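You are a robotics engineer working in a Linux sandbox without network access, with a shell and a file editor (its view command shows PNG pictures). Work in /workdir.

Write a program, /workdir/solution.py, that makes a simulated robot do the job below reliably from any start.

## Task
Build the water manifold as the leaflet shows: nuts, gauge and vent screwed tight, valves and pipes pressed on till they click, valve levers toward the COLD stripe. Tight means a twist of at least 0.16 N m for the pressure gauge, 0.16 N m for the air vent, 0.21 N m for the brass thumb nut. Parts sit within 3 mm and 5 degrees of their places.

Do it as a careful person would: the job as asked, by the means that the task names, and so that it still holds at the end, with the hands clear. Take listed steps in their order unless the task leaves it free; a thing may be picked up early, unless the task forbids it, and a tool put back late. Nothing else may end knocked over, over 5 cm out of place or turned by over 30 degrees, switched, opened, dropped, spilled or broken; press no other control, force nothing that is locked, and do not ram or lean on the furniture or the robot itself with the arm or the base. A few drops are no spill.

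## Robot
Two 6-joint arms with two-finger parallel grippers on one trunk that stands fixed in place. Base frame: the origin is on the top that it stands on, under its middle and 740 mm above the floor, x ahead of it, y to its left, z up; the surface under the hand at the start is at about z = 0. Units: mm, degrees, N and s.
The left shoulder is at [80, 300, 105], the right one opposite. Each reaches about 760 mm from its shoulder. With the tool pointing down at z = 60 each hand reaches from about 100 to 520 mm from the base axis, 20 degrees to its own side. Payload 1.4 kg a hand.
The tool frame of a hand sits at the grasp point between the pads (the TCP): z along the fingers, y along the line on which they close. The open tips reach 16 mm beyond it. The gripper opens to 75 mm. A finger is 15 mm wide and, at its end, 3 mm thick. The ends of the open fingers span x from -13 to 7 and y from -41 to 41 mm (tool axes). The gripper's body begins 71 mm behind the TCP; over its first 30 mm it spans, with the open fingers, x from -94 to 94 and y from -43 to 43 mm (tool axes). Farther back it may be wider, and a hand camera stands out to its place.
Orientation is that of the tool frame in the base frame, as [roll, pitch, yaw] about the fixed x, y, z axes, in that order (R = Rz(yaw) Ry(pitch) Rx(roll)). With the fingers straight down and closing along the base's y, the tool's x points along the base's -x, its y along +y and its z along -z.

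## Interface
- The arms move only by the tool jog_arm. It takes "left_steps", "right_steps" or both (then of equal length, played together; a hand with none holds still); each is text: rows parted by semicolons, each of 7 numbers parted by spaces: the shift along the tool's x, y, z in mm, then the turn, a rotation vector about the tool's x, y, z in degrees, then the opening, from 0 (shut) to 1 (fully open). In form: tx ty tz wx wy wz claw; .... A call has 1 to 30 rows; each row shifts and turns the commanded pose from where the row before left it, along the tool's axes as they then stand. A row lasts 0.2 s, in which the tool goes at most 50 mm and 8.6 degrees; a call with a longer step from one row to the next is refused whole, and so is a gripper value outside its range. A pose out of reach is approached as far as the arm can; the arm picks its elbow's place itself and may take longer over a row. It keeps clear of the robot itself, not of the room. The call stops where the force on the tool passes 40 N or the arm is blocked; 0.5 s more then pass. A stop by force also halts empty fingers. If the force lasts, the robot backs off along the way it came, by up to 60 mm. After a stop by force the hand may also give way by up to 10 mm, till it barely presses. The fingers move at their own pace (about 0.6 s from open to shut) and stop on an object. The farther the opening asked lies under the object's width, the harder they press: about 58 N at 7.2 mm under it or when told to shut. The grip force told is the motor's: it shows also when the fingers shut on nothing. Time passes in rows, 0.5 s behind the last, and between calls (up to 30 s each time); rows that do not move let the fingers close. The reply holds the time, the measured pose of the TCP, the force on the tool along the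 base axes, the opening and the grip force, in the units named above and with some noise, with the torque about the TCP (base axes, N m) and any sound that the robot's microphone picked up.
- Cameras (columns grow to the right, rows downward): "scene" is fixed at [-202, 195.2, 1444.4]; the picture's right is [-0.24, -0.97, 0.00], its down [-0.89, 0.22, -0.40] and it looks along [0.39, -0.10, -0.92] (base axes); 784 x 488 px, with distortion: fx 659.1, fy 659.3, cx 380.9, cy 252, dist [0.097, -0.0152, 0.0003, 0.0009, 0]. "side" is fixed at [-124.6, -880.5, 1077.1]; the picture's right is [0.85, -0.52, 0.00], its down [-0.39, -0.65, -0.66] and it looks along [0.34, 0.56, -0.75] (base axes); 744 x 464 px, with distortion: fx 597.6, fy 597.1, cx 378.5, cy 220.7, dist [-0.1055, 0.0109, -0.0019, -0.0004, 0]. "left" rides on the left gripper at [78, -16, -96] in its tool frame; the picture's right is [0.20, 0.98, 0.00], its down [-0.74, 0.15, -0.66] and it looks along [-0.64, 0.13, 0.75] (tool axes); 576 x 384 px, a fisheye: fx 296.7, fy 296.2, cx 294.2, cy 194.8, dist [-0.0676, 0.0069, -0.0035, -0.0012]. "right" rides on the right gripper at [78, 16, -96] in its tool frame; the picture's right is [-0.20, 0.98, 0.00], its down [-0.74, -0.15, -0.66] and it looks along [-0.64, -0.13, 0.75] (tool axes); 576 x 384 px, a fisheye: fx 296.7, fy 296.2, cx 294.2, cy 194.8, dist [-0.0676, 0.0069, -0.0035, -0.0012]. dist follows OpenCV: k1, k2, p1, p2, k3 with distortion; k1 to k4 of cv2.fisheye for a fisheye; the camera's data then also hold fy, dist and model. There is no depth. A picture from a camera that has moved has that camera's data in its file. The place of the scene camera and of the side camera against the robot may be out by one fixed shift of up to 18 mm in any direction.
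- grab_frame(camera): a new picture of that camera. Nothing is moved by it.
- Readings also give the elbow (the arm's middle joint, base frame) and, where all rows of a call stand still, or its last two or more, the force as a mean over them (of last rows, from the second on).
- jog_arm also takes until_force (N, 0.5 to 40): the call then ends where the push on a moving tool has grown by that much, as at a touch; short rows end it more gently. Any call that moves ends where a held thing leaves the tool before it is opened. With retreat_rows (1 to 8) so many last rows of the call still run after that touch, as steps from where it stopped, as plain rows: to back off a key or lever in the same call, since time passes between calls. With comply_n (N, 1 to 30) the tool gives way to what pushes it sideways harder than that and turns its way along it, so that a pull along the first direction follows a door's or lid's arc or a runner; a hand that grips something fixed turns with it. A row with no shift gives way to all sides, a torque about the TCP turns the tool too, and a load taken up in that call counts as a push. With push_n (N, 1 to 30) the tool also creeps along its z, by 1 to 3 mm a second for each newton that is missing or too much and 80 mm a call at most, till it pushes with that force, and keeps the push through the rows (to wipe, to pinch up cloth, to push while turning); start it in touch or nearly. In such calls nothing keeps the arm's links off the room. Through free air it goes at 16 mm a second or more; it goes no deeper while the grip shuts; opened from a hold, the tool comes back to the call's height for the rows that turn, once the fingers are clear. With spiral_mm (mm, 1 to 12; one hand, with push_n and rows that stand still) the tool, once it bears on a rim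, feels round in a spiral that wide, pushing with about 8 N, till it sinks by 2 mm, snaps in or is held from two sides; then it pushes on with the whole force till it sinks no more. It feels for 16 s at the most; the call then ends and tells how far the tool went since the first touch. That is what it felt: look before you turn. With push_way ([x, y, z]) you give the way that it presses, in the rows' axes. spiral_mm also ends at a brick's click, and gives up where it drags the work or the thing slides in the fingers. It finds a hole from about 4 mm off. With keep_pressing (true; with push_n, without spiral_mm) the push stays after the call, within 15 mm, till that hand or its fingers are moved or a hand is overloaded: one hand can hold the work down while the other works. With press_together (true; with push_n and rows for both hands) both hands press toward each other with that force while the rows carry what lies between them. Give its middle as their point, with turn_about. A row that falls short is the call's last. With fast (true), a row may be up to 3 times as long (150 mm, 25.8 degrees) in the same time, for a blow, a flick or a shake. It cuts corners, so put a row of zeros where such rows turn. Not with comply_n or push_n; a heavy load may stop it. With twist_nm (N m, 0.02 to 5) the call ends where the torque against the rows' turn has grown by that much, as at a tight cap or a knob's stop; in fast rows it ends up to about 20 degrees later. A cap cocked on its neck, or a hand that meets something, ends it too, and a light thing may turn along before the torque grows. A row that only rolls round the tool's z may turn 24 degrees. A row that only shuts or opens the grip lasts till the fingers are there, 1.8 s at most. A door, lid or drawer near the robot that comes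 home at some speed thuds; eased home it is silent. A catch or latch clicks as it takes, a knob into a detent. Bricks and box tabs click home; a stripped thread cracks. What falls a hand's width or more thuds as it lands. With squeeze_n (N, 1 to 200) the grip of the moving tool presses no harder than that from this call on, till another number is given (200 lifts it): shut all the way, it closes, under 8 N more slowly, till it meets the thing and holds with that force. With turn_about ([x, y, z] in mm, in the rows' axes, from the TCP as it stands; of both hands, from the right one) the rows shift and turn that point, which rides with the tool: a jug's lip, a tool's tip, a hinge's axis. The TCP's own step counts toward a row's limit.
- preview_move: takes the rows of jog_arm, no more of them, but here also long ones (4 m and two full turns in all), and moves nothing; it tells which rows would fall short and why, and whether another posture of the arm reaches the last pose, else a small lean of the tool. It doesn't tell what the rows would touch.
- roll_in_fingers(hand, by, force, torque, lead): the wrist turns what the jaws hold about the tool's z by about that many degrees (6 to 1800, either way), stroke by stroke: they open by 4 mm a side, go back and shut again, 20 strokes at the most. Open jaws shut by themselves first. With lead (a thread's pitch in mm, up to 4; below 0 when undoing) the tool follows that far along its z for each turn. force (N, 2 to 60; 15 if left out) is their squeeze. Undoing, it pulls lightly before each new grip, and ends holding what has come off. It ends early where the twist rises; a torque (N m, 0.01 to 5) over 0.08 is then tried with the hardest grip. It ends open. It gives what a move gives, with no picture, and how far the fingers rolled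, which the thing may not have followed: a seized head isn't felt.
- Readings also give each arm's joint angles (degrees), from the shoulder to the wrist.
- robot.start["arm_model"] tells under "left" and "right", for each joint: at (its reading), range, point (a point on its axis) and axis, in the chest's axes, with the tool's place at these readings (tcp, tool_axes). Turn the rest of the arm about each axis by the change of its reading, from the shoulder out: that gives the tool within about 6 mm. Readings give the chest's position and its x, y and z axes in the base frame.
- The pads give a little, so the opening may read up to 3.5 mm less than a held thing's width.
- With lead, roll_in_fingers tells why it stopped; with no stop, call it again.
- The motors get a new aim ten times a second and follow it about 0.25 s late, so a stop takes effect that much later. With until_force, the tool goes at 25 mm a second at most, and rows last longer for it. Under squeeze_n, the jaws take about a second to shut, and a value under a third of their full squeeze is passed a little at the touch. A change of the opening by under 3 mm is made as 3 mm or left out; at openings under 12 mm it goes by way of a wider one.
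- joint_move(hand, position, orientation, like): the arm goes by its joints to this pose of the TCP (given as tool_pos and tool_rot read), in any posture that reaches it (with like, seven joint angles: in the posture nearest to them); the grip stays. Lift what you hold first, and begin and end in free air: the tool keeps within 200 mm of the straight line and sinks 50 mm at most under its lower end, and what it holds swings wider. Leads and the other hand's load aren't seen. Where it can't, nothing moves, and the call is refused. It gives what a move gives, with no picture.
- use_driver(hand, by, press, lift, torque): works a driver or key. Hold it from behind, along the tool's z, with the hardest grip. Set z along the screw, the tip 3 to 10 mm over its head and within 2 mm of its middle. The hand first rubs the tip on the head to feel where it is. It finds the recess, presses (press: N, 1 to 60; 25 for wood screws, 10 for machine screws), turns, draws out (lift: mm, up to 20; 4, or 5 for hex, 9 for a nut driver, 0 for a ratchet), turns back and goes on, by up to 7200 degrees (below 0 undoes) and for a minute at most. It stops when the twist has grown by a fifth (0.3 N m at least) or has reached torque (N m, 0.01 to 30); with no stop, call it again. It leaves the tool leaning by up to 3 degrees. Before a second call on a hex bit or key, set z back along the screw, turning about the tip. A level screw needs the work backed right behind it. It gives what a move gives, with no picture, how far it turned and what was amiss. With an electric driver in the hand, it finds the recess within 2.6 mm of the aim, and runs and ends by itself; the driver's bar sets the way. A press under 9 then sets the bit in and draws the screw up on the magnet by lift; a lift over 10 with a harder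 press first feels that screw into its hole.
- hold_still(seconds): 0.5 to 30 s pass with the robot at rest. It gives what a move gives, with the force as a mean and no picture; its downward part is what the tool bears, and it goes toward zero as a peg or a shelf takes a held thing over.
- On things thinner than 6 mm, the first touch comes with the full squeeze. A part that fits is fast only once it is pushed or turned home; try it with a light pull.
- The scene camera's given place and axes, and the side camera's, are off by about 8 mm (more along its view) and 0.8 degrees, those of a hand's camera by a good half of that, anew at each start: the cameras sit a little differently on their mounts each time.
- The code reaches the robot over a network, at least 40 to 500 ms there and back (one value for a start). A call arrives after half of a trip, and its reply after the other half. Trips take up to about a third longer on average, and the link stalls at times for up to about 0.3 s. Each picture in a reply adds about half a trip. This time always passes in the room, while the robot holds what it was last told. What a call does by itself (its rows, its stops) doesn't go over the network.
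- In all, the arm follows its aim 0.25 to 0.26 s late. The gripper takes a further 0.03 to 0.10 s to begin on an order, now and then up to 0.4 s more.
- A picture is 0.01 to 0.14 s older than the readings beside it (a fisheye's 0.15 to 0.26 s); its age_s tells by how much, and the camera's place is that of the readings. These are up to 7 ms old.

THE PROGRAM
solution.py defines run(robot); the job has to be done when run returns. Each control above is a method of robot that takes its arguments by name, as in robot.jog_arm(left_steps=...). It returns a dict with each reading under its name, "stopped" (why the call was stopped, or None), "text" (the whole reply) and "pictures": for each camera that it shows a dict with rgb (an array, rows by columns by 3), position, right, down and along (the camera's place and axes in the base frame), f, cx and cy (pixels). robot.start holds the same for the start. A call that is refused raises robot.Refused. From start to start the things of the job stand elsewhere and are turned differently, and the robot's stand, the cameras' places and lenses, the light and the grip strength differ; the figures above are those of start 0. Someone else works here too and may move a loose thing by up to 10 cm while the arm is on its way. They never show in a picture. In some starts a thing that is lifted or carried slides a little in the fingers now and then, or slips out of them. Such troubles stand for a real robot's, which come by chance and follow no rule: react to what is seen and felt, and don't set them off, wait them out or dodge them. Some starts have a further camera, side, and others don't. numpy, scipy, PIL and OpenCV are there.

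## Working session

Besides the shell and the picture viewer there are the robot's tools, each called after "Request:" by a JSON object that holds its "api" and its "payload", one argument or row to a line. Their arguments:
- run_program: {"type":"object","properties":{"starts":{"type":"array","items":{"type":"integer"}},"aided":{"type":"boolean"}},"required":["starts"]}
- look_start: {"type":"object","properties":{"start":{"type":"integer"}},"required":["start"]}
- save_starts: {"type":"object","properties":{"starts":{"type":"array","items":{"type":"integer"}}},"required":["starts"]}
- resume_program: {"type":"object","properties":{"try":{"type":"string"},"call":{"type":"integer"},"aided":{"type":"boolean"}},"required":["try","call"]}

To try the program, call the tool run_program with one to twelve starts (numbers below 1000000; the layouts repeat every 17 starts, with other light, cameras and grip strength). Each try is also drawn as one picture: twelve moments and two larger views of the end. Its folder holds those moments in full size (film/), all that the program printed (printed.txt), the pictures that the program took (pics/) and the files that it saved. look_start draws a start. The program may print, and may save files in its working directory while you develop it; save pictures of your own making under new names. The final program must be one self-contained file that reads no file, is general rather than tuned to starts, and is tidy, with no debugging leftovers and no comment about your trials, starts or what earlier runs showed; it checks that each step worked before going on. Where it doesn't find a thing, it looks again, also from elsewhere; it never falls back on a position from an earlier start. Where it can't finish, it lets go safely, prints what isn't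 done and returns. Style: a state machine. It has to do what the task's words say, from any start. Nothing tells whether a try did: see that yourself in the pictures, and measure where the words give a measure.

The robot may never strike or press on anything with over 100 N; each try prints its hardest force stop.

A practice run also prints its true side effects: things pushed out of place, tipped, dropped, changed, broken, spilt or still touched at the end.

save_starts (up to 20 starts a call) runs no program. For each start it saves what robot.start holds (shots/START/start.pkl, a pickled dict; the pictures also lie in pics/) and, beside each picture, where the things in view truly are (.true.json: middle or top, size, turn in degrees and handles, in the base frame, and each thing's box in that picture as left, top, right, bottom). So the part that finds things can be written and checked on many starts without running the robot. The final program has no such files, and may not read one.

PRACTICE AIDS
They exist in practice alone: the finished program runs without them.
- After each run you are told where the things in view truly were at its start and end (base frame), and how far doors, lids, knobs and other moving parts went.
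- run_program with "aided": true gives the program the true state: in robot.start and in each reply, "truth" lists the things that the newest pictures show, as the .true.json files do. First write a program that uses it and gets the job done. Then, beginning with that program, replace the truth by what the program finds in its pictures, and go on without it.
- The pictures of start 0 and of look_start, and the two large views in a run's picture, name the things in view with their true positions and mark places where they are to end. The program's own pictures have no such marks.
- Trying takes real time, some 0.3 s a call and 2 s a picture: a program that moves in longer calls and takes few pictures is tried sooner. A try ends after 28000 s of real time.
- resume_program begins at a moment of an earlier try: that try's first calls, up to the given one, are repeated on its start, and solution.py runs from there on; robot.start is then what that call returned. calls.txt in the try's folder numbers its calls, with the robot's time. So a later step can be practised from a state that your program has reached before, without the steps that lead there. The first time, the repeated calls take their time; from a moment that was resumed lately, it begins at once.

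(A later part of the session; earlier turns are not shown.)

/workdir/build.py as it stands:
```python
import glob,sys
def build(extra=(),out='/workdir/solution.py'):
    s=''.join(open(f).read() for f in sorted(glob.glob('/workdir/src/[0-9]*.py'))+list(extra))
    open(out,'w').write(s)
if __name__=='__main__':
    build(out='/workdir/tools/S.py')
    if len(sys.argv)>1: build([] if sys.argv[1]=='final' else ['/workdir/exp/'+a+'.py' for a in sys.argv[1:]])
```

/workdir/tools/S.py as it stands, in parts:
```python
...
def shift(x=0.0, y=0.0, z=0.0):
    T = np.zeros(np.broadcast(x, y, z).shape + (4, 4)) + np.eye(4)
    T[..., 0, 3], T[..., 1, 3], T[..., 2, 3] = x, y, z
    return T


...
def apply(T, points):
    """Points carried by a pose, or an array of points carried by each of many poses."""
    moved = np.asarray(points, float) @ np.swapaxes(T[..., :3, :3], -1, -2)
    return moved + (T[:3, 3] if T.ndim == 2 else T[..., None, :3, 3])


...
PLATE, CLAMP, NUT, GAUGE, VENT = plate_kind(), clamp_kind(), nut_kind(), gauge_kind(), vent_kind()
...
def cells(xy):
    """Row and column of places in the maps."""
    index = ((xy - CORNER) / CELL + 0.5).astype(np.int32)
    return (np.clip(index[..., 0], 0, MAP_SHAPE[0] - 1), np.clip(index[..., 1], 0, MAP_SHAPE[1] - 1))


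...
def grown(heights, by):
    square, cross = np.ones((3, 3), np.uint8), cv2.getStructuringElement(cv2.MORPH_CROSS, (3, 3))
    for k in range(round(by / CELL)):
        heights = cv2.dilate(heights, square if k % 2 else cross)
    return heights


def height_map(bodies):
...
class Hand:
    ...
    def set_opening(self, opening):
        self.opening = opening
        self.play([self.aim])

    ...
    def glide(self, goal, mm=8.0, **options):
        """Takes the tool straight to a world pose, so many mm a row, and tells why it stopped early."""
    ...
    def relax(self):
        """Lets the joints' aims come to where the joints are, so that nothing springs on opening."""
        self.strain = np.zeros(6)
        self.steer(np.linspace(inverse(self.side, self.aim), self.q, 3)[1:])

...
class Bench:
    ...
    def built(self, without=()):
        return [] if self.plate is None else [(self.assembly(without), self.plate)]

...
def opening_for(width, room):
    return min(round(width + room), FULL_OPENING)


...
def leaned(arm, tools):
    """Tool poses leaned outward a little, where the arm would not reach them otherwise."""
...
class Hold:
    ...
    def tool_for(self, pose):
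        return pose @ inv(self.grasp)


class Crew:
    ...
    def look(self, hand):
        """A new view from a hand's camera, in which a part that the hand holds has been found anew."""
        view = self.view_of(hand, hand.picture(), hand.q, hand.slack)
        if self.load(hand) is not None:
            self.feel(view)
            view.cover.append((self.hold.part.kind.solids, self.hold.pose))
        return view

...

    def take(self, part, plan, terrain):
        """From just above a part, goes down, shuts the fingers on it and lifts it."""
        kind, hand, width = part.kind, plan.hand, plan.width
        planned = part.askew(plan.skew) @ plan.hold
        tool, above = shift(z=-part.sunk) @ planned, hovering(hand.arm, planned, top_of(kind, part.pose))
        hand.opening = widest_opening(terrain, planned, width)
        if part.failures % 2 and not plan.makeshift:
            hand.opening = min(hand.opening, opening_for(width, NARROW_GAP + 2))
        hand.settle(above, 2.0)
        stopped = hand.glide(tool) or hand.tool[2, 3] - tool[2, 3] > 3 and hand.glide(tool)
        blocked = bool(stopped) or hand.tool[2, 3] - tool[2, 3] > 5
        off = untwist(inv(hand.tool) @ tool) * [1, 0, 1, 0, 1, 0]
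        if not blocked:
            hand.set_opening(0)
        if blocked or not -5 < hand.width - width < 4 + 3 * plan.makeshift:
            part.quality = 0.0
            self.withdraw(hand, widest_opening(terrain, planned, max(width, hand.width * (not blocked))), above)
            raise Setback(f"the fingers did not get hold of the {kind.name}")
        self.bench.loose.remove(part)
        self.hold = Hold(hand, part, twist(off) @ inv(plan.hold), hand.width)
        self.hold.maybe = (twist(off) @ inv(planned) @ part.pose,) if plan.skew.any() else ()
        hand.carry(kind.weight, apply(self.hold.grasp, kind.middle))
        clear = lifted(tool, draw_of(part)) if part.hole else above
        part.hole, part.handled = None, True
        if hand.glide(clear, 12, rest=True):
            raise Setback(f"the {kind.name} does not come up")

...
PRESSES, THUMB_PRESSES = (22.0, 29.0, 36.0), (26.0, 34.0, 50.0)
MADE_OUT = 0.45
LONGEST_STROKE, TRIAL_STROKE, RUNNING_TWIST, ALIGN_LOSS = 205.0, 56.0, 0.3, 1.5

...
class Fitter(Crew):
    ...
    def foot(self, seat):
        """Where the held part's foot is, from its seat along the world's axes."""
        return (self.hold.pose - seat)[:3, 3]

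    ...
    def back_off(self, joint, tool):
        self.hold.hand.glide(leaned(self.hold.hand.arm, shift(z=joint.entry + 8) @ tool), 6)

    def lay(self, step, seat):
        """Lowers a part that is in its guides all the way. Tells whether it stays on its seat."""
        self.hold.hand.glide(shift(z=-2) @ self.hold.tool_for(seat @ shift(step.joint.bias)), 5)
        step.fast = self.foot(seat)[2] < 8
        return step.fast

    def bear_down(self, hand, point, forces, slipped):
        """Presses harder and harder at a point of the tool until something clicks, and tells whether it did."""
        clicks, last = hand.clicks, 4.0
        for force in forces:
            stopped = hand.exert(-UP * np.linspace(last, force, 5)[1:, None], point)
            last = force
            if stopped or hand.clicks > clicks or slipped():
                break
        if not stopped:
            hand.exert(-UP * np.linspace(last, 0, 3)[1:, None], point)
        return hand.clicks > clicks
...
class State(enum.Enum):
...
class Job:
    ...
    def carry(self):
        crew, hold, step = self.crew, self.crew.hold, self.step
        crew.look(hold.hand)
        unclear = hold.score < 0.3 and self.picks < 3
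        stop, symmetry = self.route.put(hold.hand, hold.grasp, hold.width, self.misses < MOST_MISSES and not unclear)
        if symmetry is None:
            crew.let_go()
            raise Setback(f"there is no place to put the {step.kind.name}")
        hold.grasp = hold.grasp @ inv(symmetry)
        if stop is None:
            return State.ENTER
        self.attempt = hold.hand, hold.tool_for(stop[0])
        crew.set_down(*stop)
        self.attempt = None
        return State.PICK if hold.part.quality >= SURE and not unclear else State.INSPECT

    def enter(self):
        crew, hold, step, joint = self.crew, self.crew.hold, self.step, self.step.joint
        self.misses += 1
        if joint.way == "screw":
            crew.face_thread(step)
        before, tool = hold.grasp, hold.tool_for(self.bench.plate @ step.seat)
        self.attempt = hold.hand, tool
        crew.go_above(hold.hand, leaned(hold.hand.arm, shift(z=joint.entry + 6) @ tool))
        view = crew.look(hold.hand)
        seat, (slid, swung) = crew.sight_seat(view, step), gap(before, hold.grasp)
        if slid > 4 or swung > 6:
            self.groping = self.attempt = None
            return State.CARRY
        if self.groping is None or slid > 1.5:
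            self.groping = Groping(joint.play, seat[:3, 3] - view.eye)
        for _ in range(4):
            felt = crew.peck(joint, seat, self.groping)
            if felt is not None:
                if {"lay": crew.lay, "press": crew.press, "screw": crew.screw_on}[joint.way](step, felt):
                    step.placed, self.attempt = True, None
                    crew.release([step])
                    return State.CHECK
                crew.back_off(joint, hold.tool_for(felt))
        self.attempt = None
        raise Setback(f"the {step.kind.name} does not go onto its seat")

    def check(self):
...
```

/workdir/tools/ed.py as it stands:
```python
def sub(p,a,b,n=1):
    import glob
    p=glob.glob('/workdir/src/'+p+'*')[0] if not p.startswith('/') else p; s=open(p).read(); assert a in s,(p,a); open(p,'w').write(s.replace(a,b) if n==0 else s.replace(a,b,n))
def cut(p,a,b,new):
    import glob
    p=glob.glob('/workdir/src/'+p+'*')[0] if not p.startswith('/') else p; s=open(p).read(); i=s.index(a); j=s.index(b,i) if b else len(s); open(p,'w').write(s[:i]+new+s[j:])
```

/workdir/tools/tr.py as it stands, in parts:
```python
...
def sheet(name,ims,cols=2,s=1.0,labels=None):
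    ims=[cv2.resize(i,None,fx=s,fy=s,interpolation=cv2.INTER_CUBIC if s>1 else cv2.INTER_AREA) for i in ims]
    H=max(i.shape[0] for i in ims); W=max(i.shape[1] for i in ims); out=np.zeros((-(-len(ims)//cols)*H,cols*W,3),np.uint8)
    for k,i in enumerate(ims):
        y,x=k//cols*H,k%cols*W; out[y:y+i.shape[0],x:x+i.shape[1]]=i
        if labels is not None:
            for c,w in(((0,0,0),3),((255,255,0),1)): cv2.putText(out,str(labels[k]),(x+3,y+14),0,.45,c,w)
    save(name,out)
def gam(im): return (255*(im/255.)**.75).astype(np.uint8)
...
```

View /workdir/runs/024_start389/film.png

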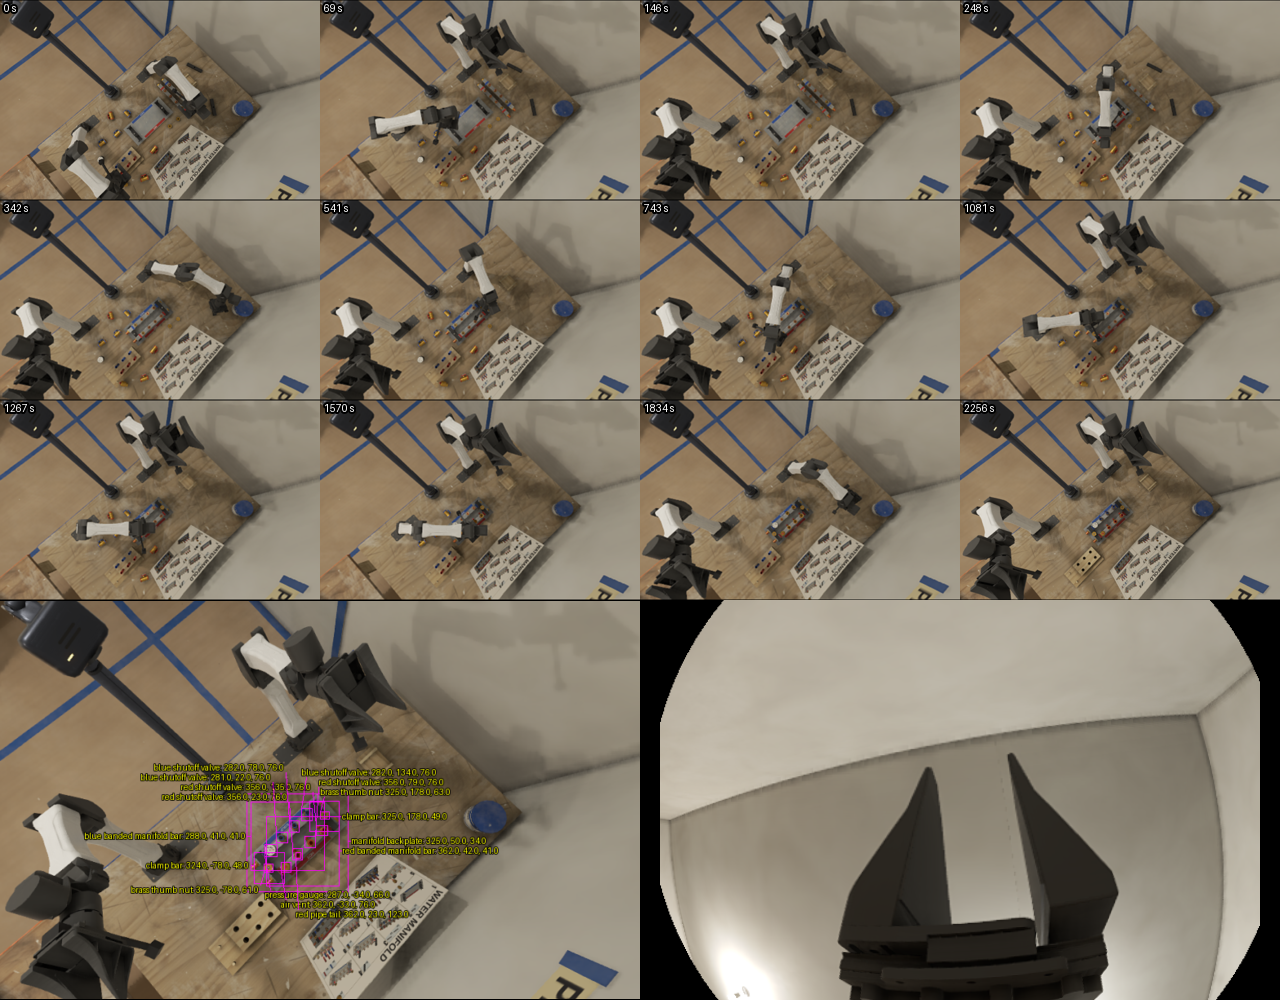

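```bash
cd /workdir/tools; cat > t204.py <<'E'
from tr import *
R='/workdir/runs/024_start389/pics/'
ns=['137_left','146_left','176_left','184_left','188_left','300_left','332_left','168_left','166_left']
ims=[gam(cv2.imread(R+n+'.png')[...,::-1])[60:330,110:470] for n in ns]
sheet('a389',ims,3,1.7,ns)
E
python t204.py; sed -n 112,120p ../runs/024_start389/calls.txt | tr '\n' ';'; echo; sed -n 158,295p ../runs/024_start389/calls.txt | awk '{printf "%.1f%s ", $2-p, ($4=="jog_arm"?"":"["$4"]"); p=$2}'; echo; sed -n 313,362p ../runs/024_start389/calls.txt | awk '{printf "%.1f%s ", $2-p, ($4=="jog_arm"?"":"["$4"]"); p=$2}'
```

```text
112 315.5 s grab_frame;113 318.2 s jog_arm;114 320.6 s jog_arm;115 322.7 s jog_arm;116 324.4 s jog_arm;117 325.7 s jog_arm;118 327.0 s jog_arm;119 328.8 s jog_arm;120 329.2 s grab_frame;
412.1[grab_frame] 2.6 1.5 6.9 4.7 7.1 4.7 6.9 4.8 6.9 4.6 6.9 4.8 6.9 4.7 6.4 4.4 1.8 1.9 2.0 1.5 3.7 2.3 1.8 7.2 2.7 2.2 2.1 1.8 2.9 2.0 1.9 2.0 2.1 1.8 1.9 2.1 1.3 1.7 2.0 1.4 1.6 2.1 1.3 2.3 2.0 1.3 2.5 2.1 1.8 1.8 2.3 1.3 2.7 2.2 1.8 1.9 2.1 1.3 1.7 2.3 1.7 1.8 2.0 1.5 1.7 2.1 2.0 1.8 2.0 1.4 2.3 2.1 1.3 1.7 2.1 1.4 3.2 2.0 1.4 1.8 2.0 1.5 2.0 2.1 1.2 2.4 2.1 1.8 1.7 2.1 1.8 2.7 2.1 1.5 1.8 2.1 1.9 1.9 2.2 1.4 1.1 1.7 0.4[grab_frame] 2.6 1.1[joint_move] 0.4[grab_frame] 2.7 1.5 1.7 2.1 1.3 2.2 2.1 1.3 2.1 2.1 1.8 2.0 2.1 1.3 2.0 2.1 1.8 2.2 2.2 1.3 2.5 2.3 1.3 2.3 1.3 1.3 1.7 0.4[grab_frame] 6.4 1.2[joint_move] 0.3[grab_frame] 
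769.2[grab_frame] 2.7 1.5 6.8 4.8 6.9 4.7 7.1 4.8 6.9 4.7 7.5 4.7 6.9 5.0 7.0 4.7 7.3 4.8 6.9 4.7 1.0[joint_move] 1.2 7.1 4.5 1.8 2.2 2.2 1.3 1.6 2.2 1.3 1.6 2.1 1.9 1.7 2.1 1.3 1.9 2.1 1.9 1.6 2.1 1.3 1.6 1.3 1.4 1.9 0.5[grab_frame] 5.2 
```

View /workdir/v/a389.png

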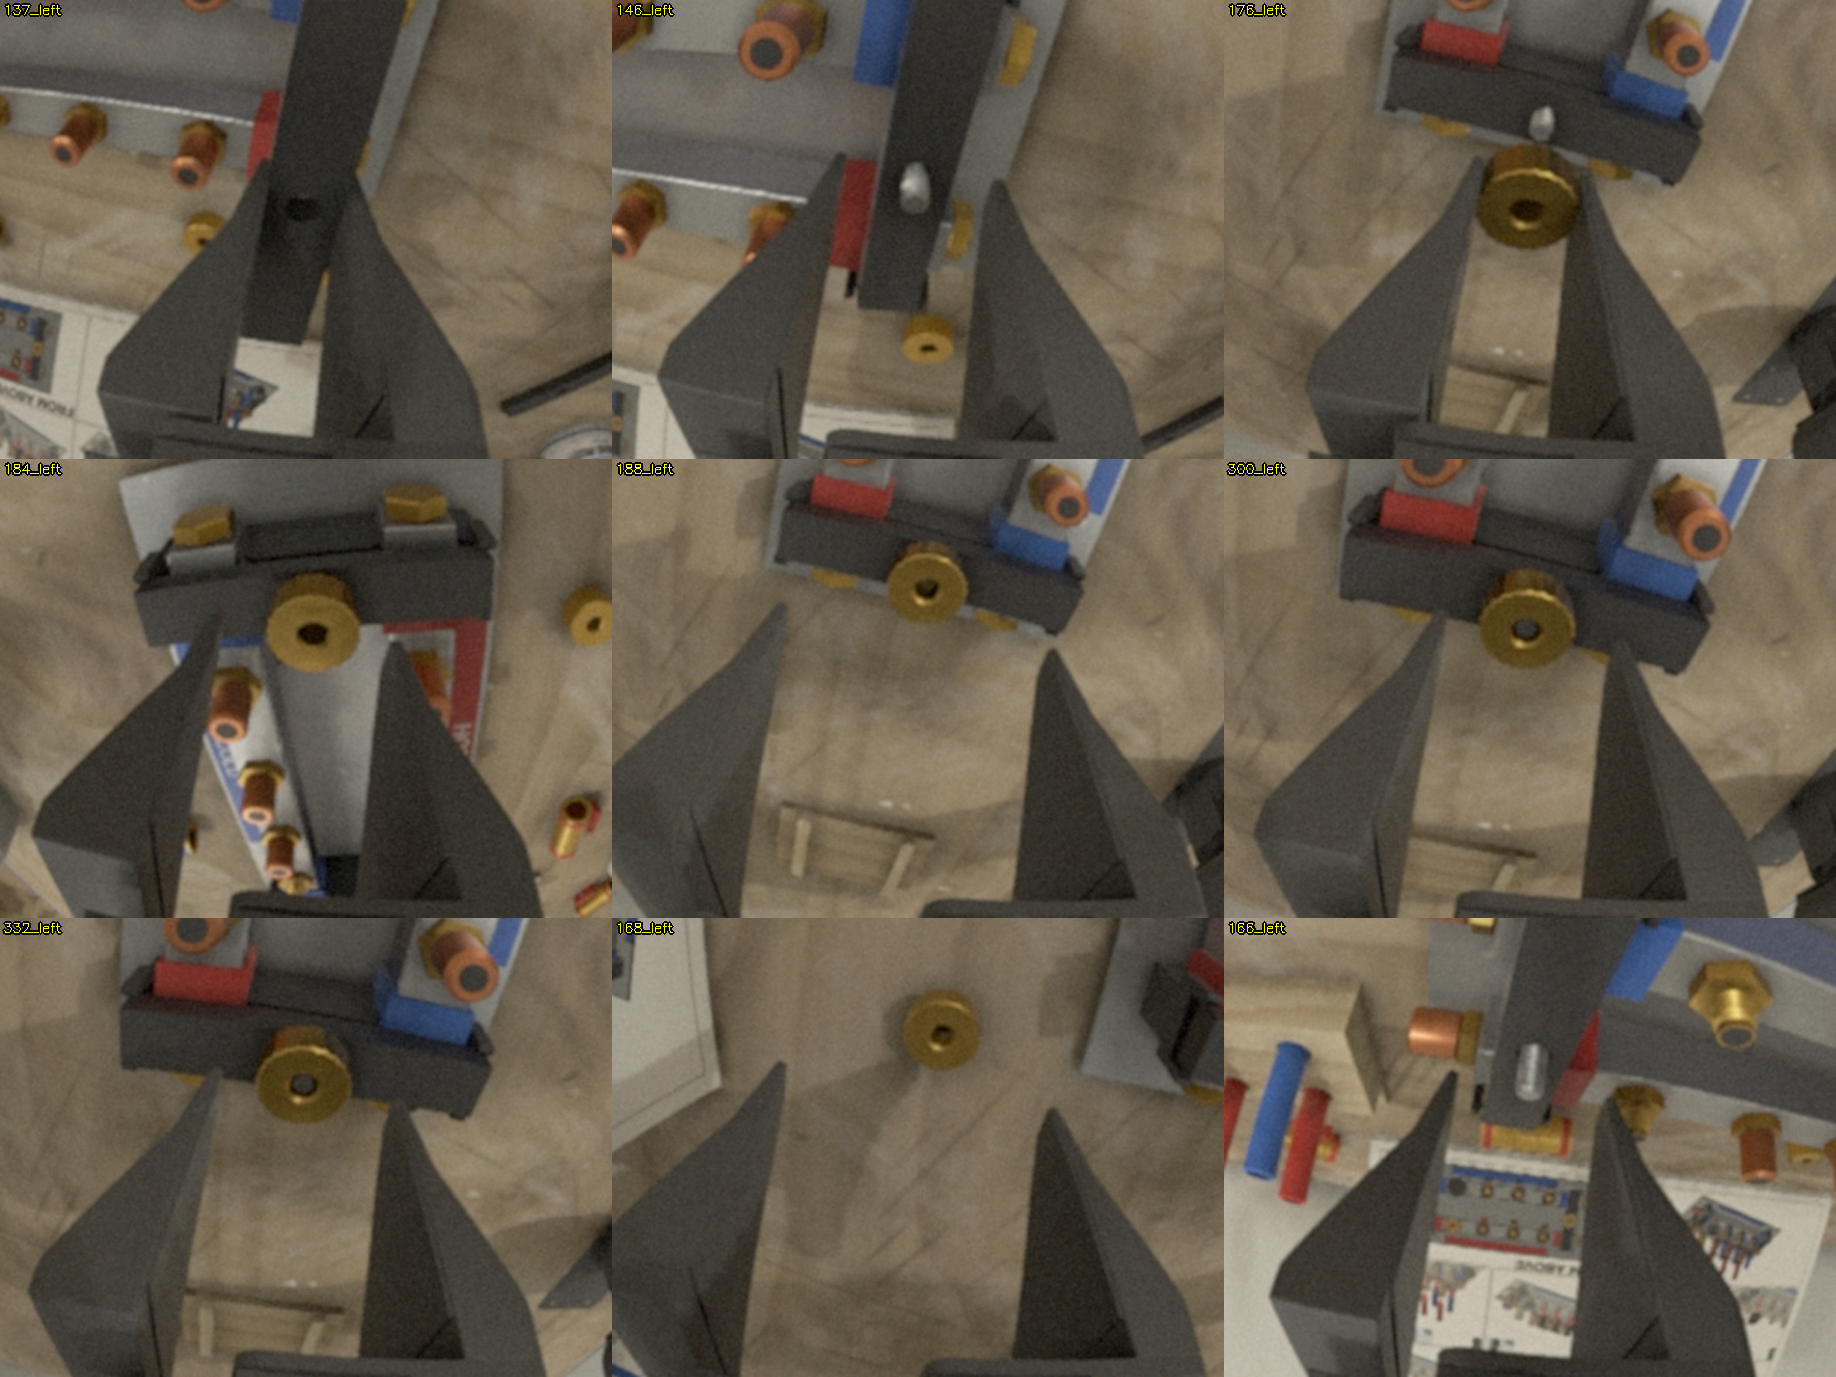

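```bash
cd /workdir/tools; cat > e300.py <<'E'
from ed import *
sub('10','''    def take(self, part, plan, terrain):
''','''    def draw_clear(self):
        """Looks how the held part sits, and draws it straight up while it hangs down into what is built."""
        hand, heights = self.hold.hand, grown(height_map(self.bench.built()), 5)
        self.look(hand)
        for _ in range(3):
            points = apply(self.hold.pose, self.hold.part.kind.hull)
            depth = (heights[cells(points[:, :2])] - points[:, 2]).max()
            if depth < -5:
                return
            with contextlib.suppress(Setback):
                hand.glide(leaned(hand.arm, shift(z=min(depth + 16, 45)) @ hand.tool), 6, rest=True)
            self.look(hand)

    def take(self, part, plan, terrain):
''')
sub('11','''        step.fast = self.foot(seat)[2] < 8
        return step.fast
''','''        step.fast = self.foot(seat)[2] < 8
        if step.fast and step.kind is CLAMP:
            self.nudge(np.sign(step.joint.bias) * seat[:3, 0])
        return step.fast

    def nudge(self, way):
        """Loosens the grip on a laid part, and pushes it squarely against its guides with one finger."""
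        hand = self.hold.hand
        with contextlib.suppress(Setback):
            hand.relax()
            hand.set_opening(opening_for(self.hold.width, 7))
            hand.glide(shift(*NUDGE * way[:2]) @ hand.tool, 2.5)
''')
sub('11','MADE_OUT = 0.45\n','MADE_OUT, NUDGE = 0.45, 9.5\n')
sub('12','''        crew.look(hold.hand)
        unclear''','''        crew.draw_clear()
        unclear''')
sub('12','''                crew.back_off(joint, hold.tool_for(felt))
''','''                crew.back_off(joint, hold.tool_for(felt))
                self.attempt = None
                return State.CARRY
''')
E
python e300.py; cd ..; python build.py; cat tools/all.sh; diff -r old/src_024 src
```

```text
#!/bin/bash
# all.sh JOBS FLAG starts...   (runs the program as built with 'lab' only)
j=$1; f=$2; shift 2; cd /workdir/tools; mkdir -p ../off; cat ../src/[0-9]*.py ../exp/lab.py > ../off/prog.py
printf '%s\n' "$@" | xargs -P $j -I{} sh -c "PROG=/workdir/off/prog.py nice -n 19 timeout 3000 python world.py {} $f > ../off/{}.out 2>&1"
diff -r old/src_024/10_skills.py src/10_skills.py
166a167,179
>     def draw_clear(self):
>         """Looks how the held part sits, and draws it straight up while it hangs down into what is built."""
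>         hand, heights = self.hold.hand, grown(height_map(self.bench.built()), 5)
>         self.look(hand)
>         for _ in range(3):
>             points = apply(self.hold.pose, self.hold.part.kind.hull)
>             depth = (heights[cells(points[:, :2])] - points[:, 2]).max()
>             if depth < -5:
>                 return
>             with contextlib.suppress(Setback):
>                 hand.glide(leaned(hand.arm, shift(z=min(depth + 16, 45)) @ hand.tool), 6, rest=True)
>             self.look(hand)
> 
diff -r old/src_024/11_joints.py src/11_joints.py
7c7
< MADE_OUT = 0.45
---
> MADE_OUT, NUDGE = 0.45, 9.5
104a105,106
>         if step.fast and step.kind is CLAMP:
>             self.nudge(np.sign(step.joint.bias) * seat[:3, 0])
105a108,115
> 
>     def nudge(self, way):
>         """Loosens the grip on a laid part, and pushes it squarely against its guides with one finger."""
>         hand = self.hold.hand
>         with contextlib.suppress(Setback):
>             hand.relax()
>             hand.set_opening(opening_for(self.hold.width, 7))
>             hand.glide(shift(*NUDGE * way[:2]) @ hand.tool, 2.5)
diff -r old/src_024/12_machine.py src/12_machine.py
246c246
<         crew.look(hold.hand)
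---
>         crew.draw_clear()
282a283,284
>                 self.attempt = None
>                 return State.CARRY
```

```bash
cd /workdir; cat tools/world.py | head -n 220; cat build.py; for r in 021 022 023 024; do stat -c '%y %n' runs/${r}_*/printed.txt | sort | sed -n '1p;$p'; stat -c '%y %n' old/src_$r; done
```

```text
"offline stand-in for the sim: python world.py START [troubles]"
import pickle,numpy as np,json,sys,importlib.util,os,time,cv2,shutil
N=int(sys.argv[1]); os.environ['START']=str(N); TROUBLE=len(sys.argv)>2 and sys.argv[2]=='t'
D=f'/workdir/off/{N}'; shutil.rmtree(D,ignore_errors=True); os.makedirs(D); shutil.copy(os.environ.get('PROG','/workdir/solution.py'),D+'/solution.py'); os.chdir(D)
spec=importlib.util.spec_from_file_location('sol',D+'/solution.py'); S=importlib.util.module_from_spec(spec); sys.modules['sol']=S; spec.loader.exec_module(S)
from sol import *
rng=np.random.default_rng(N)
RGB=np.array([[121,97,70],[135,122,106],[30,26,22],[135,44,36],[46,64,118],[125,86,28],[100,47,20],[190,176,158],[70,64,58]],np.float32)
def report(*a): S.say('   WORLD',*a)
class Thing:
    def __init__(s,kind,pose,hole=None): s.kind,s.pose,s.hole,s.step,s.turned,s.snapped,s.torque=kind,pose,hole,None,0.,False,0.; s.snap=rng.uniform(14,30)
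    @property
    def rise(s):
        j=s.step.joint
        return 0. if j.way=='lay' else j.travel/(j.degrees/360)*max(s.turns-s.turned/360,0) if j.way=='screw' else 0. if s.snapped else 2.*(s.pose[2,2]>0)
def tpose(t,z=0): return shift(*t['centre'][:2],z)@turn('z',t['yaw'])
LEAF={0:(574,265,574,-164,710,700,570),1:(574,316,574,-116,740,720,620),2:(574,235,574,-185,690,710,560),3:(511,-50,544,-464,350,670,220),4:(580,316,580,-116,750,700,620),5:(562,355,562,-65,760,700,630),6:(548,235,548,-188,740,700,600),7:(548,121,548,-308,560,700,420),8:(559,220,586,-206,660,700,540),9:(559,397,559,-32,760,690,630),10:(556,355,556,-80,800,700,670),11:(562,295,562,-125,745,690,620),12:(574,205,574,-224,650,700,510),13:(574,205,574,-236,650,700,510),14:(502,49,574,-380,570,700,420),15:(556,241,580,-176,700,700,560),16:(580,208,580,-218,670,700,520)}
class R:
    class Refused(Exception): pass
    def __init__(s,n):
        s.start=pickle.load(open(f'/workdir/shots/{n}/start.pkl','rb')); truth=json.load(open(f'/workdir/shots/{n}/pics/000_scene.true.json'))['things']
        s.r=dict(s.start); s.t=0; s.things=[]; s.steps=leaflet(); s.seen=set(); s.cpu=time.process_time(); s.fixed=[]; s.calls=0
        for t in truth:
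            m=t['name']; c=RED if 'red' in m.split() else BLUE; z=max(t['foot_top_z'][0],0)
            if 'backplate' in m: s.plate=tpose(t)
            elif 'pipe' in m: s.rack=tpose(t)@shift(55,-24); s.things+=[Thing(PIPES[c],s.rack@shift(x,y,8),1) for c,x,y in RACK_HOLES]
            elif 'manifold bar' in m: s.things.append(Thing(BARS[c],tpose(t)@shift(-9.2)))
            elif 'clamp' in m:
                T=turn('y',t['tilt']) if t['tilt']>30 else turn('x',t['tilt']); T=shift(*t['centre'])@turn('z',t['yaw'])@T@shift(z=-6); s.things.append(Thing(CLAMP,T))
                if z>5 and not any('nut' in u['name'] and norm(np.subtract(u['centre'],t['centre']))<45 for u in truth): s.fixed.append(([box((-60,60),(-90,90),(0,z),WOOD)],tpose(t)))
            elif 'nut' in m: s.things.append(Thing(NUT,tpose(t)))
            elif 'gauge' in m: s.things.append(Thing(GAUGE,tpose(t,z)@GAUGE.rests[2*(t['tilt']>90)]))
            elif 'vent' in m: s.things.append(Thing(VENT,shift(*t['centre'])@turn('z',t['yaw']+90)@turn('y',t['tilt'])@shift(z=-27.5)))
            elif 'valve' in m: s.things.append(Thing(VALVES[c],tpose(t)@shift(-6)@turn('z',90)@VALVES[c].rests[1]))
        pts=np.vstack([apply(t.pose,t.kind.hull) for t in s.things]+[apply(s.plate,PLATE.hull),apply(s.rack,RACK_WOOD[0].points)])
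        x0,y0,x1,y1,s.yw,cx,cy=LEAF[n]
        s.fixed+=[([Solid([(x+k*187+d,y,k*300) for k in (0,1) for x,y in ((x0,y0),(x1,y1)) for d in (0,8+(1-k)*180)],7),drum(100,(0,115),BLUE,shift(cx,cy))],np.eye(4)),(RACK_WOOD,s.rack),(PLATE.solids,s.plate)]
        s.H={}
        for h,side in SIDE.items():
            T=shift(*s.r[h+'_tool_pos']); T[:3,:3]=Rotation.from_euler('xyz',s.r[h+'_tool_rot'],degrees=True).as_matrix(); p=s.start['pictures'][h]
            H=s.H[h]=type('H',(),{})(); H.side,H.aim,H.q,H.w,H.squeeze,H.slack,H.held,H.name=side,T,inverse(side,T),75.,58.,0.,None,h; H.qa=H.q
            H.arm=Arm(side,Arm.USUAL+Arm.SPREAD*rng.normal(0,.9,12)); H.mount=inv(T)@given_pose(p); H.true_mount=H.mount@twist(rng.normal(0,1,6)*[2,2,2,.2,.2,.2]); H.cmd=75.
        s.rays={}; s.pics0={k:dict(v) for k,v in s.start['pictures'].items()}
        s.start=dict(s.start,pictures={k:s.grab_frame(k)['pictures'][k] for k in ('scene','left','right')})
    def bodies(s): return s.fixed+[(t.kind.solids,t.pose) for t in s.things]
    def tool(s,H,q=None): return H.arm.tool(H.q if q is None else q,H.slack)
    def grab_frame(s,camera):
        c0=time.process_time(); p=dict(s.pics0[camera]); H=s.H.get(camera); pose=s.tool(H)@H.true_mount if H else shift(5,-8,6)@given_pose(p)
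        if camera not in s.rays:
            v=View(p,np.eye(4),np.array([.2,-.28,4.6])); uv=np.moveaxis(np.indices(p['rgb'].shape[:2])[::-1],0,-1); s.rays[camera]=v,v.rays(uv.astype(float)).astype(np.float32),v.inside(uv,-1)
        v,rays,ins=s.rays[camera]; eye=pose[:3,3]; d=rays@pose[:3,:3].T.astype(np.float32); depth=-eye[2]/np.minimum(d[...,2],-1e-4); P=eye+d*depth[...,None]
        im=RGB[np.where((P[...,0]>800)|(P[...,0]<-120)|(P[...,1]>s.yw)|(P[...,1]<s.yw-1600),8,0)]
        bodies=s.bodies()+[(STAND,np.eye(4))]
        for G in s.H.values():
            bodies.append((gripper_solids(round(G.w)),s.tool(G))); bodies+=arm_bodies(G.side,G.q)[:2 if G is H else 6]
        for solids,T in bodies:
            seen=inv(pose)@T; o=inv(seen)[:3,3]
            for so in solids:
                X=apply(seen,np.vstack(so.pieces)); X=X[X[:,2]>.05*norm(X)]
                if not len(X): continue
                uv=v.pixel(X); (a,b),(c,e)=np.maximum(uv.min(0)-6,0).astype(int),np.maximum(uv.max(0)+7,0).astype(int); r=rays[b:e,a:c]
                if not r.size: continue
                slope=r@(so.planes[:,:3]@seen[:3,:3].T).T.astype(np.float32); slope[slope==0]=1e-9; t=-(so.planes[:,:3]@o+so.planes[:,3]).astype(np.float32)/slope; en=np.where(slope>0,-1e9,t); k=en.argmax(-1); en=en.max(-1)
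                hit=(en<np.where(slope>0,t,1e9).min(-1))&(en>0)&(en<depth[b:e,a:c]); depth[b:e,a:c][hit]=en[hit]
                im[b:e,a:c][hit]=RGB[so.colour]*(.88+.12*(so.planes[:,:3]@T[2,:3])[k[hit]])[:,None]
        im=cv2.GaussianBlur(im*ins[...,None],(0,0),.8)+rng.standard_normal(im.shape,np.float32)*2; p['rgb']=im.clip(0,255).astype(np.uint8)
        if H: G=forward(H.side,H.q)@H.mount; p.update(position=G[:3,3],right=G[:3,0],down=G[:3,1],along=G[:3,2])
        s.t+=.4; s.cpu+=time.process_time()-c0; return dict(pictures={camera:p})
    def seat_for(s,th,pose):
        for st in s.steps:
            if st.kind is th.kind and not any(o.step is st for o in s.things if o is not th):
                seat=s.plate@st.seat; rel=inv(seat)@pose@th.kind.likenesses; rel=rel[rel[:,2,2]>.97]
                if not len(rel): continue
                L={'b':128,'c':0}.get(th.kind.name.split()[-1][0],0); e=norm(apply(rel,[(L,0,0),(-L,0,0)])[...,:2]-[(L,0),(-L,0)]).max(1)+1e-4*np.abs(heading(rel[:,:3,0])); k=e.argmin()
                if L: e[k]=max(np.abs(apply(rel[k],[(L,0,0),(-L,0,0)])[:,1]).max(),abs(rel[k,0,3])*.7)
                if e[k]<12: return st,e[k],rel[k],th.kind.likenesses[k] if len(rel)==len(th.kind.likenesses) else None
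        return None
    def move(s,H,qa):
        H.m=0; th=H.held; fr=FRICTION_LEAD*(1+rng.normal(0,.06,6)); q0=H.q; heard=[]
        J=jacobian(H.side,q0+H.arm.zeros,apply(H.grasp,th.kind.middle) if th else FINGERTIP)
        def at(f,m=0): a=qa+(J[:,2]*(f-(th.kind.weight if th else 0))+J[:,5]*m)/STIFFNESS; return np.clip(q0,a-fr,a+fr)
        def solve(g,lo,hi):
            for _ in range(14): mid=(lo+hi)/2; lo,hi=(mid,hi) if g(mid)<0 else (lo,mid)
            return hi
        f=m=0.; floor=None; top=None; T0=s.tool(H)
        if th:
            if th.step is None:
                near=s.seat_for(th,T0@H.grasp)
                if near:
                    st,e,rel,_=near; nxt=s.seat_for(th,s.tool(H,at(0))@H.grasp)
                    if nxt and nxt[2][2,3]<st.joint.entry-2.5 and rel[2,3]>st.joint.entry-3 and min(e,nxt[1])<st.joint.play+.2:
                        th.step=st; th.turns=st.joint.degrees/360+rng.uniform(-.1,.1); th.turned=0.; report('in',th.kind.name,round(e,1))
                        if th.kind in VALVES.values() and abs(heading(rel[:3,0]))>4: report('YAW',heading(rel[:3,0]))
                    elif rel[2,3]>st.joint.entry-6: floor=st.seat[2,3]+st.joint.entry-2.5
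            feet=lambda q: apply(s.tool(H,q)@H.grasp,[(0,0,0),th.kind.middle*UP*2])[:,2].min()
            if th.step:
                floor=th.step.seat[2,3]+th.rise-2+6*(th.kind in VALVES.values() and th.pose[2,2]>0 and not th.snapped)
                if th.turned>100 or th.snapped: top=floor+3.5
                if th.step.joint.way=='screw':
                    ang=lambda q: th.turned+wrap(heading(T0[:3,1])-heading(s.tool(H,q)[:3,1])); tq=lambda q: max(ang(q)-th.turns*360,0)*.03
                    if tq(at(0))>0 and ang(at(0))>th.turned-.01:
                        c=(s.plate@th.step.seat)[:3,3]; ah=np.subtract(*H.arm.solve(np.array([turned_about(c,-UP)@T0,T0]))); drive=lambda d: STIFFNESS*ah@(qa-q0-ah*d-np.sign(ah)*fr); cap=H.squeeze*H.w*.27e-3
                        res=lambda d: min(max(th.turned+d-th.turns*360,0)*.03,cap); d=solve(lambda d:res(d)-drive(d),0,30) if drive(0)>res(0) else 0
                        H.m=res(d) if drive(0)>res(0) else max(drive(0),0); th.torque=max(th.torque,H.m); th.turned=min(th.turned+d,th.turns*360+th.torque/.03); H.q=q0+ah*d; H.f=0; th.pose=s.tool(H)@H.grasp; return heard
                    else: th.turned=max(ang(at(0)),0)
            elif floor is None: floor=-1.5+(8 if th.hole else 0); feet=lambda q: apply(s.tool(H,q)@H.grasp,th.kind.hull)[:,2].min()
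        elif H.w<5:
            tip=apply(T0,FINGERTIP); feet=lambda q: apply(s.tool(H,q),FINGERTIP)[2]
            th2=next((o for o in s.things if o.step and norm(o.pose[:2,3]-tip[:2])<9 and abs(tip[2]-o.pose[2,3]-o.kind.top)<12),None)
            if th2: floor=th2.pose[2,3]+th2.kind.top
        if floor is not None and feet(at(0,m))<floor: f=solve(lambda f:feet(at(f,m))-floor,0,120)
        if top is not None and feet(at(0,m))>top: f=solve(lambda f:feet(at(f,m))-top,-120,0)
        o=th or (H.w<5 and floor is not None and th2)
        if o and o.step and o.step.joint.way=='press' and not o.snapped and f>o.snap and o.pose[2,2]>0: o.snapped=True; heard.append('snap'); o.pose=shift(z=-2)@o.pose
        q=at(f,m); H.slack=float(np.clip(H.slack-(q[0]-q0[0])/Arm.PLAY[0],-1,1)); H.q=q; H.f=f
        if th:
            th.pose=s.tool(H)@H.grasp
            if th.step and not th.snapped and th.turned<100 and feet(q)>th.step.seat[2,3]+th.step.joint.entry+1: th.step=None
            if th.hole and th.pose[2,3]>40: th.hole=None
        for k in np.linspace(0,1,int(travel_cost(q0,q)/12)+2)[1:]: s.collide(H,q0+(q-q0)*k)
        return heard
    def collide(s,H,q):
        T=s.tool(H,q); groups=[('fingers',apply(T,finger_points(round(H.w)))),('body',apply(T,BODY_POINTS))]
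        if H.held and not H.held.step and not H.held.hole and not s.seat_for(H.held,T@H.grasp): groups.append(('load',apply(T@H.grasp,H.held.kind.hull)))
        for what,P in groups:
            if P[:,2].min()<-2.5-2*(what=='load'): s.once(what,'table',P[:,2].min())
            if P[:,1].max()>s.yw+30: s.once(what,'wall',0)
            for name,solids,B,rad in [('fixed%d'%k,*b,400) for k,b in enumerate(s.fixed)]+[(t.kind.name,t.kind.solids,t.pose,t.kind.radius*2) for t in s.things if t is not H.held]:
                if rad<400 and norm(P[0]-B[:3,3])>rad+200: continue
                X=apply(inv(B),P)
                for so in solids:
                    Y=X[norm(X-so.middle)<so.radius]
                    if len(Y):
                        d=-(Y@so.planes[:,:3].T+so.planes[:,3]).max(1).min()
                        if d>1.5: s.once(what,name,d)
    def once(s,a,b,d):
        if (a,b,int(s.t/15)) not in s.seen: s.seen.add((a,b,int(s.t/15))); report('HIT',a,b,round(d,1),S.caller()[:-2])
    def grip(s,H,cmd):
        T=s.tool(H)
        if H.held and cmd>H.w+1: s.drop(H)
        if not H.held and cmd<H.w:
            for th in s.things:
                X=apply(inv(T)@th.pose,th.kind.skin.points if th.kind.radius<100 else grid(np.arange(-100,100,4.),(-12.4,12.4),(3,9,15,21,27))); X=X[(X[:,2]<16)&(X[:,2]>-25)&(X[:,0]<8)&(X[:,0]>-8-.7*(14-X[:,2]))&(np.abs(X[:,1])<H.w/2+3)]
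                if len(X)>3 and np.ptp(X[:,1])>max(cmd,6):
                    w=np.ptp(X[:,1]); mid=(X[:,1].max()+X[:,1].min())/2; H.held,H.w=th,w-1; H.grasp=shift(y=-mid)@inv(T)@th.pose
                    if abs(mid)>3.5: report('off-centre grip',th.kind.name,round(mid,1))
                    return
        if not H.held: H.w=cmd
    def drop(s,H):
        th,H.held=H.held,None
        if th.step:
            seat=s.plate@th.step.seat; rel=inv(seat)@th.pose@th.kind.likenesses; rel=rel[rel[:,2,2].argsort()[::-1][:max(1,(rel[:,2,2]>.5).sum())]]; yaw=heading(rel[:,:3,0]); up=th.pose[2,2]>0; th.pose=seat@shift(z=th.rise)@turn('z',yaw[np.abs(yaw).argmin()]*(th.kind.radius<50))@(np.eye(4) if up else th.kind.over); return
        if th.hole: return
        low=apply(th.pose,th.kind.hull)[:,2].min(); T=th.pose
        if th.kind.round and abs(T[2,2])<.97: T=T@turn('z',heading(T[2,:2])+180)
        poses,rests=T@th.kind.likenesses,np.array(th.kind.rests[:th.kind.plain_rests]); le=angle_between(poses[:,None,2,:3],rests[:,2,:3])
        if th.kind is CLAMP: le[:,1]+=20
        i,j=np.unravel_index(le.argmin(),le.shape); c=apply(poses[i],th.kind.middle); T=turned_about(c,swing(poses[i,:3,:3]@rests[j,2,:3],UP))@T; th.pose=on_table(th.kind.solids,T)
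        if low>6:
            report('FELL',th.kind.name,round(low)); 
            for _ in range(300):
                T=shift(*rng.normal(0,50+_/3,2))@th.pose; P=apply(T,th.kind.hull)
                if grown(height_map([b for b in s.bodies() if b[1] is not th.pose]),5)[cells(P[:,:2])].max()<1: th.pose=T; break
            report('landed',apply(th.pose,th.kind.middle).round())
    def selfhit(s,H,q):
        F=link_frames(H.side,q); X=apply(inv(F[1])@F[6],np.vstack([BODY_POINTS,finger_points(round(H.w))])); X[:,2]-=X[:,2].clip(0,264); return (norm(X)<np.r_[BODY_BERTHS,np.full(len(X)-len(BODY_BERTHS),44)]-3).any()
    def preview_move(s,**k):
        (key,text),=k.items(); H=s.H[key[:-6]]; T=H.aim; s.t+=.2; bad=False
        for x in np.array([r.split() for r in text.split(';')],float): T=T@twist(x[:6]); q=inverse(H.side,T); bad|=bool(margin(q)<-.3 or s.selfhit(H,q))
        return dict(text='would fall short' if bad else 'every row is in reach')
    def joint_move(s,hand,position,orientation,like):
        H=s.H[hand]; H.aim=shift(*position); H.aim[:3,:3]=Rotation.from_euler('xyz',orientation,degrees=True).as_matrix()
        return s.jog_arm(**{hand+'_steps':f'0 0 0 0 0 0 {H.cmd/75}'})
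    def jog_arm(s,fast=False,squeeze_n=None,twist_nm=None,**k):
        c0=time.process_time(); s.t+=c0-s.cpu; heard=[]; stopped=None; far=False; s.calls+=1
        (key,text),=k.items(); H=s.H[key[:-6]]; rows=np.array([r.split() for r in text.split(';')],float); m=3 if fast else 1
        assert len(rows)<=30 and np.isfinite(rows).all()
        if (norm(rows[:,:3])>50*m).any() or (norm(rows[:,3:6])>8.6*m).any() or rows[:,6].max()>1: report('REFUSED',norm(rows[:,:3]).max(),norm(rows[:,3:6]).max()); raise s.Refused('long step')
        if squeeze_n: H.squeeze=min(squeeze_n,58)
        for x in rows:
            if abs(x[6]*75-H.cmd)>.5: H.cmd=x[6]*75; s.grip(H,H.cmd); s.t+=.6*(not x[:6].any() or np.abs(x[:6]).max()<.01)
            H.aim=H.aim@twist(x[:6]); qa=inverse(H.side,H.aim)
            if margin(qa)<-.3: s.once('aim','unreachable',margin(qa)); qa=np.clip(np.where(np.isnan(qa),H.qa,qa),*LIMITS.T)
            if qa[3]>91-H.arm.offsets[3]-.1*qa[1]: s.once('J4','blocked',qa[3]-(91-H.arm.offsets[3]-.1*qa[1])); qa[3]=91-H.arm.offsets[3]-.1*qa[1]
            if s.selfhit(H,qa): s.once('self','body',0); far=True; H.aim=forward(H.side,H.qa); break
            for u in (.5,1): heard+=s.move(H,H.qa+(qa-H.qa)*u)
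            H.qa=qa; s.t+=.2
            if twist_nm and (H.m>twist_nm+.03 or rng.random()<.003):
                stopped='the twist'
                for G in s.H.values(): G.aim,G.qa=forward(G.side,G.q),G.q
                break
            if H.f>40: stopped='force'; H.aim,H.qa=forward(H.side,H.q),H.q; break
            if TROUBLE and H.held and not H.held.step and fast and rng.random()<.012:
                if rng.random()<.35: s.drop(H); H.w=0; stopped='the held thing left the tool'; H.aim,H.qa=forward(H.side,H.q),H.q; break
                x=rng.normal(0,1,6)*[2,0,2,0,5,0]; H.grasp=twist(x)@H.grasp; report('SLID',x)
        if TROUBLE and fast and not H.held and rng.random()<.05:
            th=min((t for t in s.things if not t.step and not t.hole),key=lambda t:norm(t.pose[:2,3]-s.tool(H)[:2,3]),default=None)
            for _ in range(30 if th else 0):
                T=shift(*unit(rng.normal(0,1,2))*rng.uniform(50,100))@th.pose; P=apply(T,th.kind.hull)
                if in_workspace(P).all() and grown(height_map([b for b in s.bodies() if b[1] is not th.pose]+[(gripper_solids(75),s.tool(H))]*int(s.tool(H)[2,3]<70)),8)[cells(P[:,:2])].max()<1: th.pose=T; report('MOVED',th.kind.name,apply(th.pose,th.kind.middle).round()); break
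        T=forward(H.side,H.q); h=H.name; s.t+=.7
        s.r.update({h+'_tool_pos':T[:3,3].round(1).tolist(),h+'_tool_rot':Rotation.from_matrix(T[:3,:3]).as_euler('xyz',degrees=True).round(1).tolist(),h+'_grip_width':round(H.w,1),h+'_wrist_force':[0,0,H.f]})
        s.cpu=time.process_time(); return dict(s.r,stopped=stopped,time_s=s.t,text=(stopped or '')+'out of reach'*far+'\n'+('heard: snap' if heard else ''))
r=R(N%17); t=time.time()
if os.environ.get('FLIP'):
    for th in r.things[::2]:
        if th.kind in VALVES.values(): th.pose=th.pose@th.kind.over
if os.environ.get('FROM'): exec(open('/workdir/tools/'+os.environ['FROM']).read())
else: S.run(r)
bad=[f'{t.kind.name}:{"loose" if not t.step else round(t.torque,2)}' for t in r.things if not t.step or t.step.joint.way=='press' and not t.snapped or t.torque<.21*(t.step.joint.way=='screw') or t.pose[2,2]<0]
txt=open('say.txt').read()
print(f'RESULT {N} robot {r.t:.0f}s calls {r.calls} real {time.time()-t:.0f}s bad {bad[:3]}{len(bad)} setbacks {txt.count("##")} hits {txt.count("HIT")} stops {txt.count("stop at")} torques',[round(float(t.torque),2) for t in r.things if t.torque])
import glob,sys
def build(extra=(),out='/workdir/solution.py'):
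    s=''.join(open(f).read() for f in sorted(glob.glob('/workdir/src/[0-9]*.py'))+list(extra))
    open(out,'w').write(s)
if __name__=='__main__':
    build(out='/workdir/tools/S.py')
    if len(sys.argv)>1: build([] if sys.argv[1]=='final' else ['/workdir/exp/'+a+'.py' for a in sys.argv[1:]])
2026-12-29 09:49:55.194299958 +0000 runs/021_start326/printed.txt
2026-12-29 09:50:58.436792433 +0000 runs/021_start330/printed.txt
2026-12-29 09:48:25.112208438 +0000 old/src_021
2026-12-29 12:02:43.367702922 +0000 runs/022_start356/printed.txt
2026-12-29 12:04:04.608642757 +0000 runs/022_start344/printed.txt
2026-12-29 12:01:29.512638859 +0000 old/src_022
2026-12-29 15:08:52.278606197 +0000 runs/023_start363/printed.txt
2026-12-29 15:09:54.102301728 +0000 runs/023_start367/printed.txt
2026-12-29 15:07:10.693700808 +0000 old/src_023
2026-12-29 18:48:14.377515254 +0000 runs/024_start382/printed.txt
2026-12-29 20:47:52.324052146 +0000 runs/024_start389/printed.txt
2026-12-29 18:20:29.006053695 +0000 old/src_024
```

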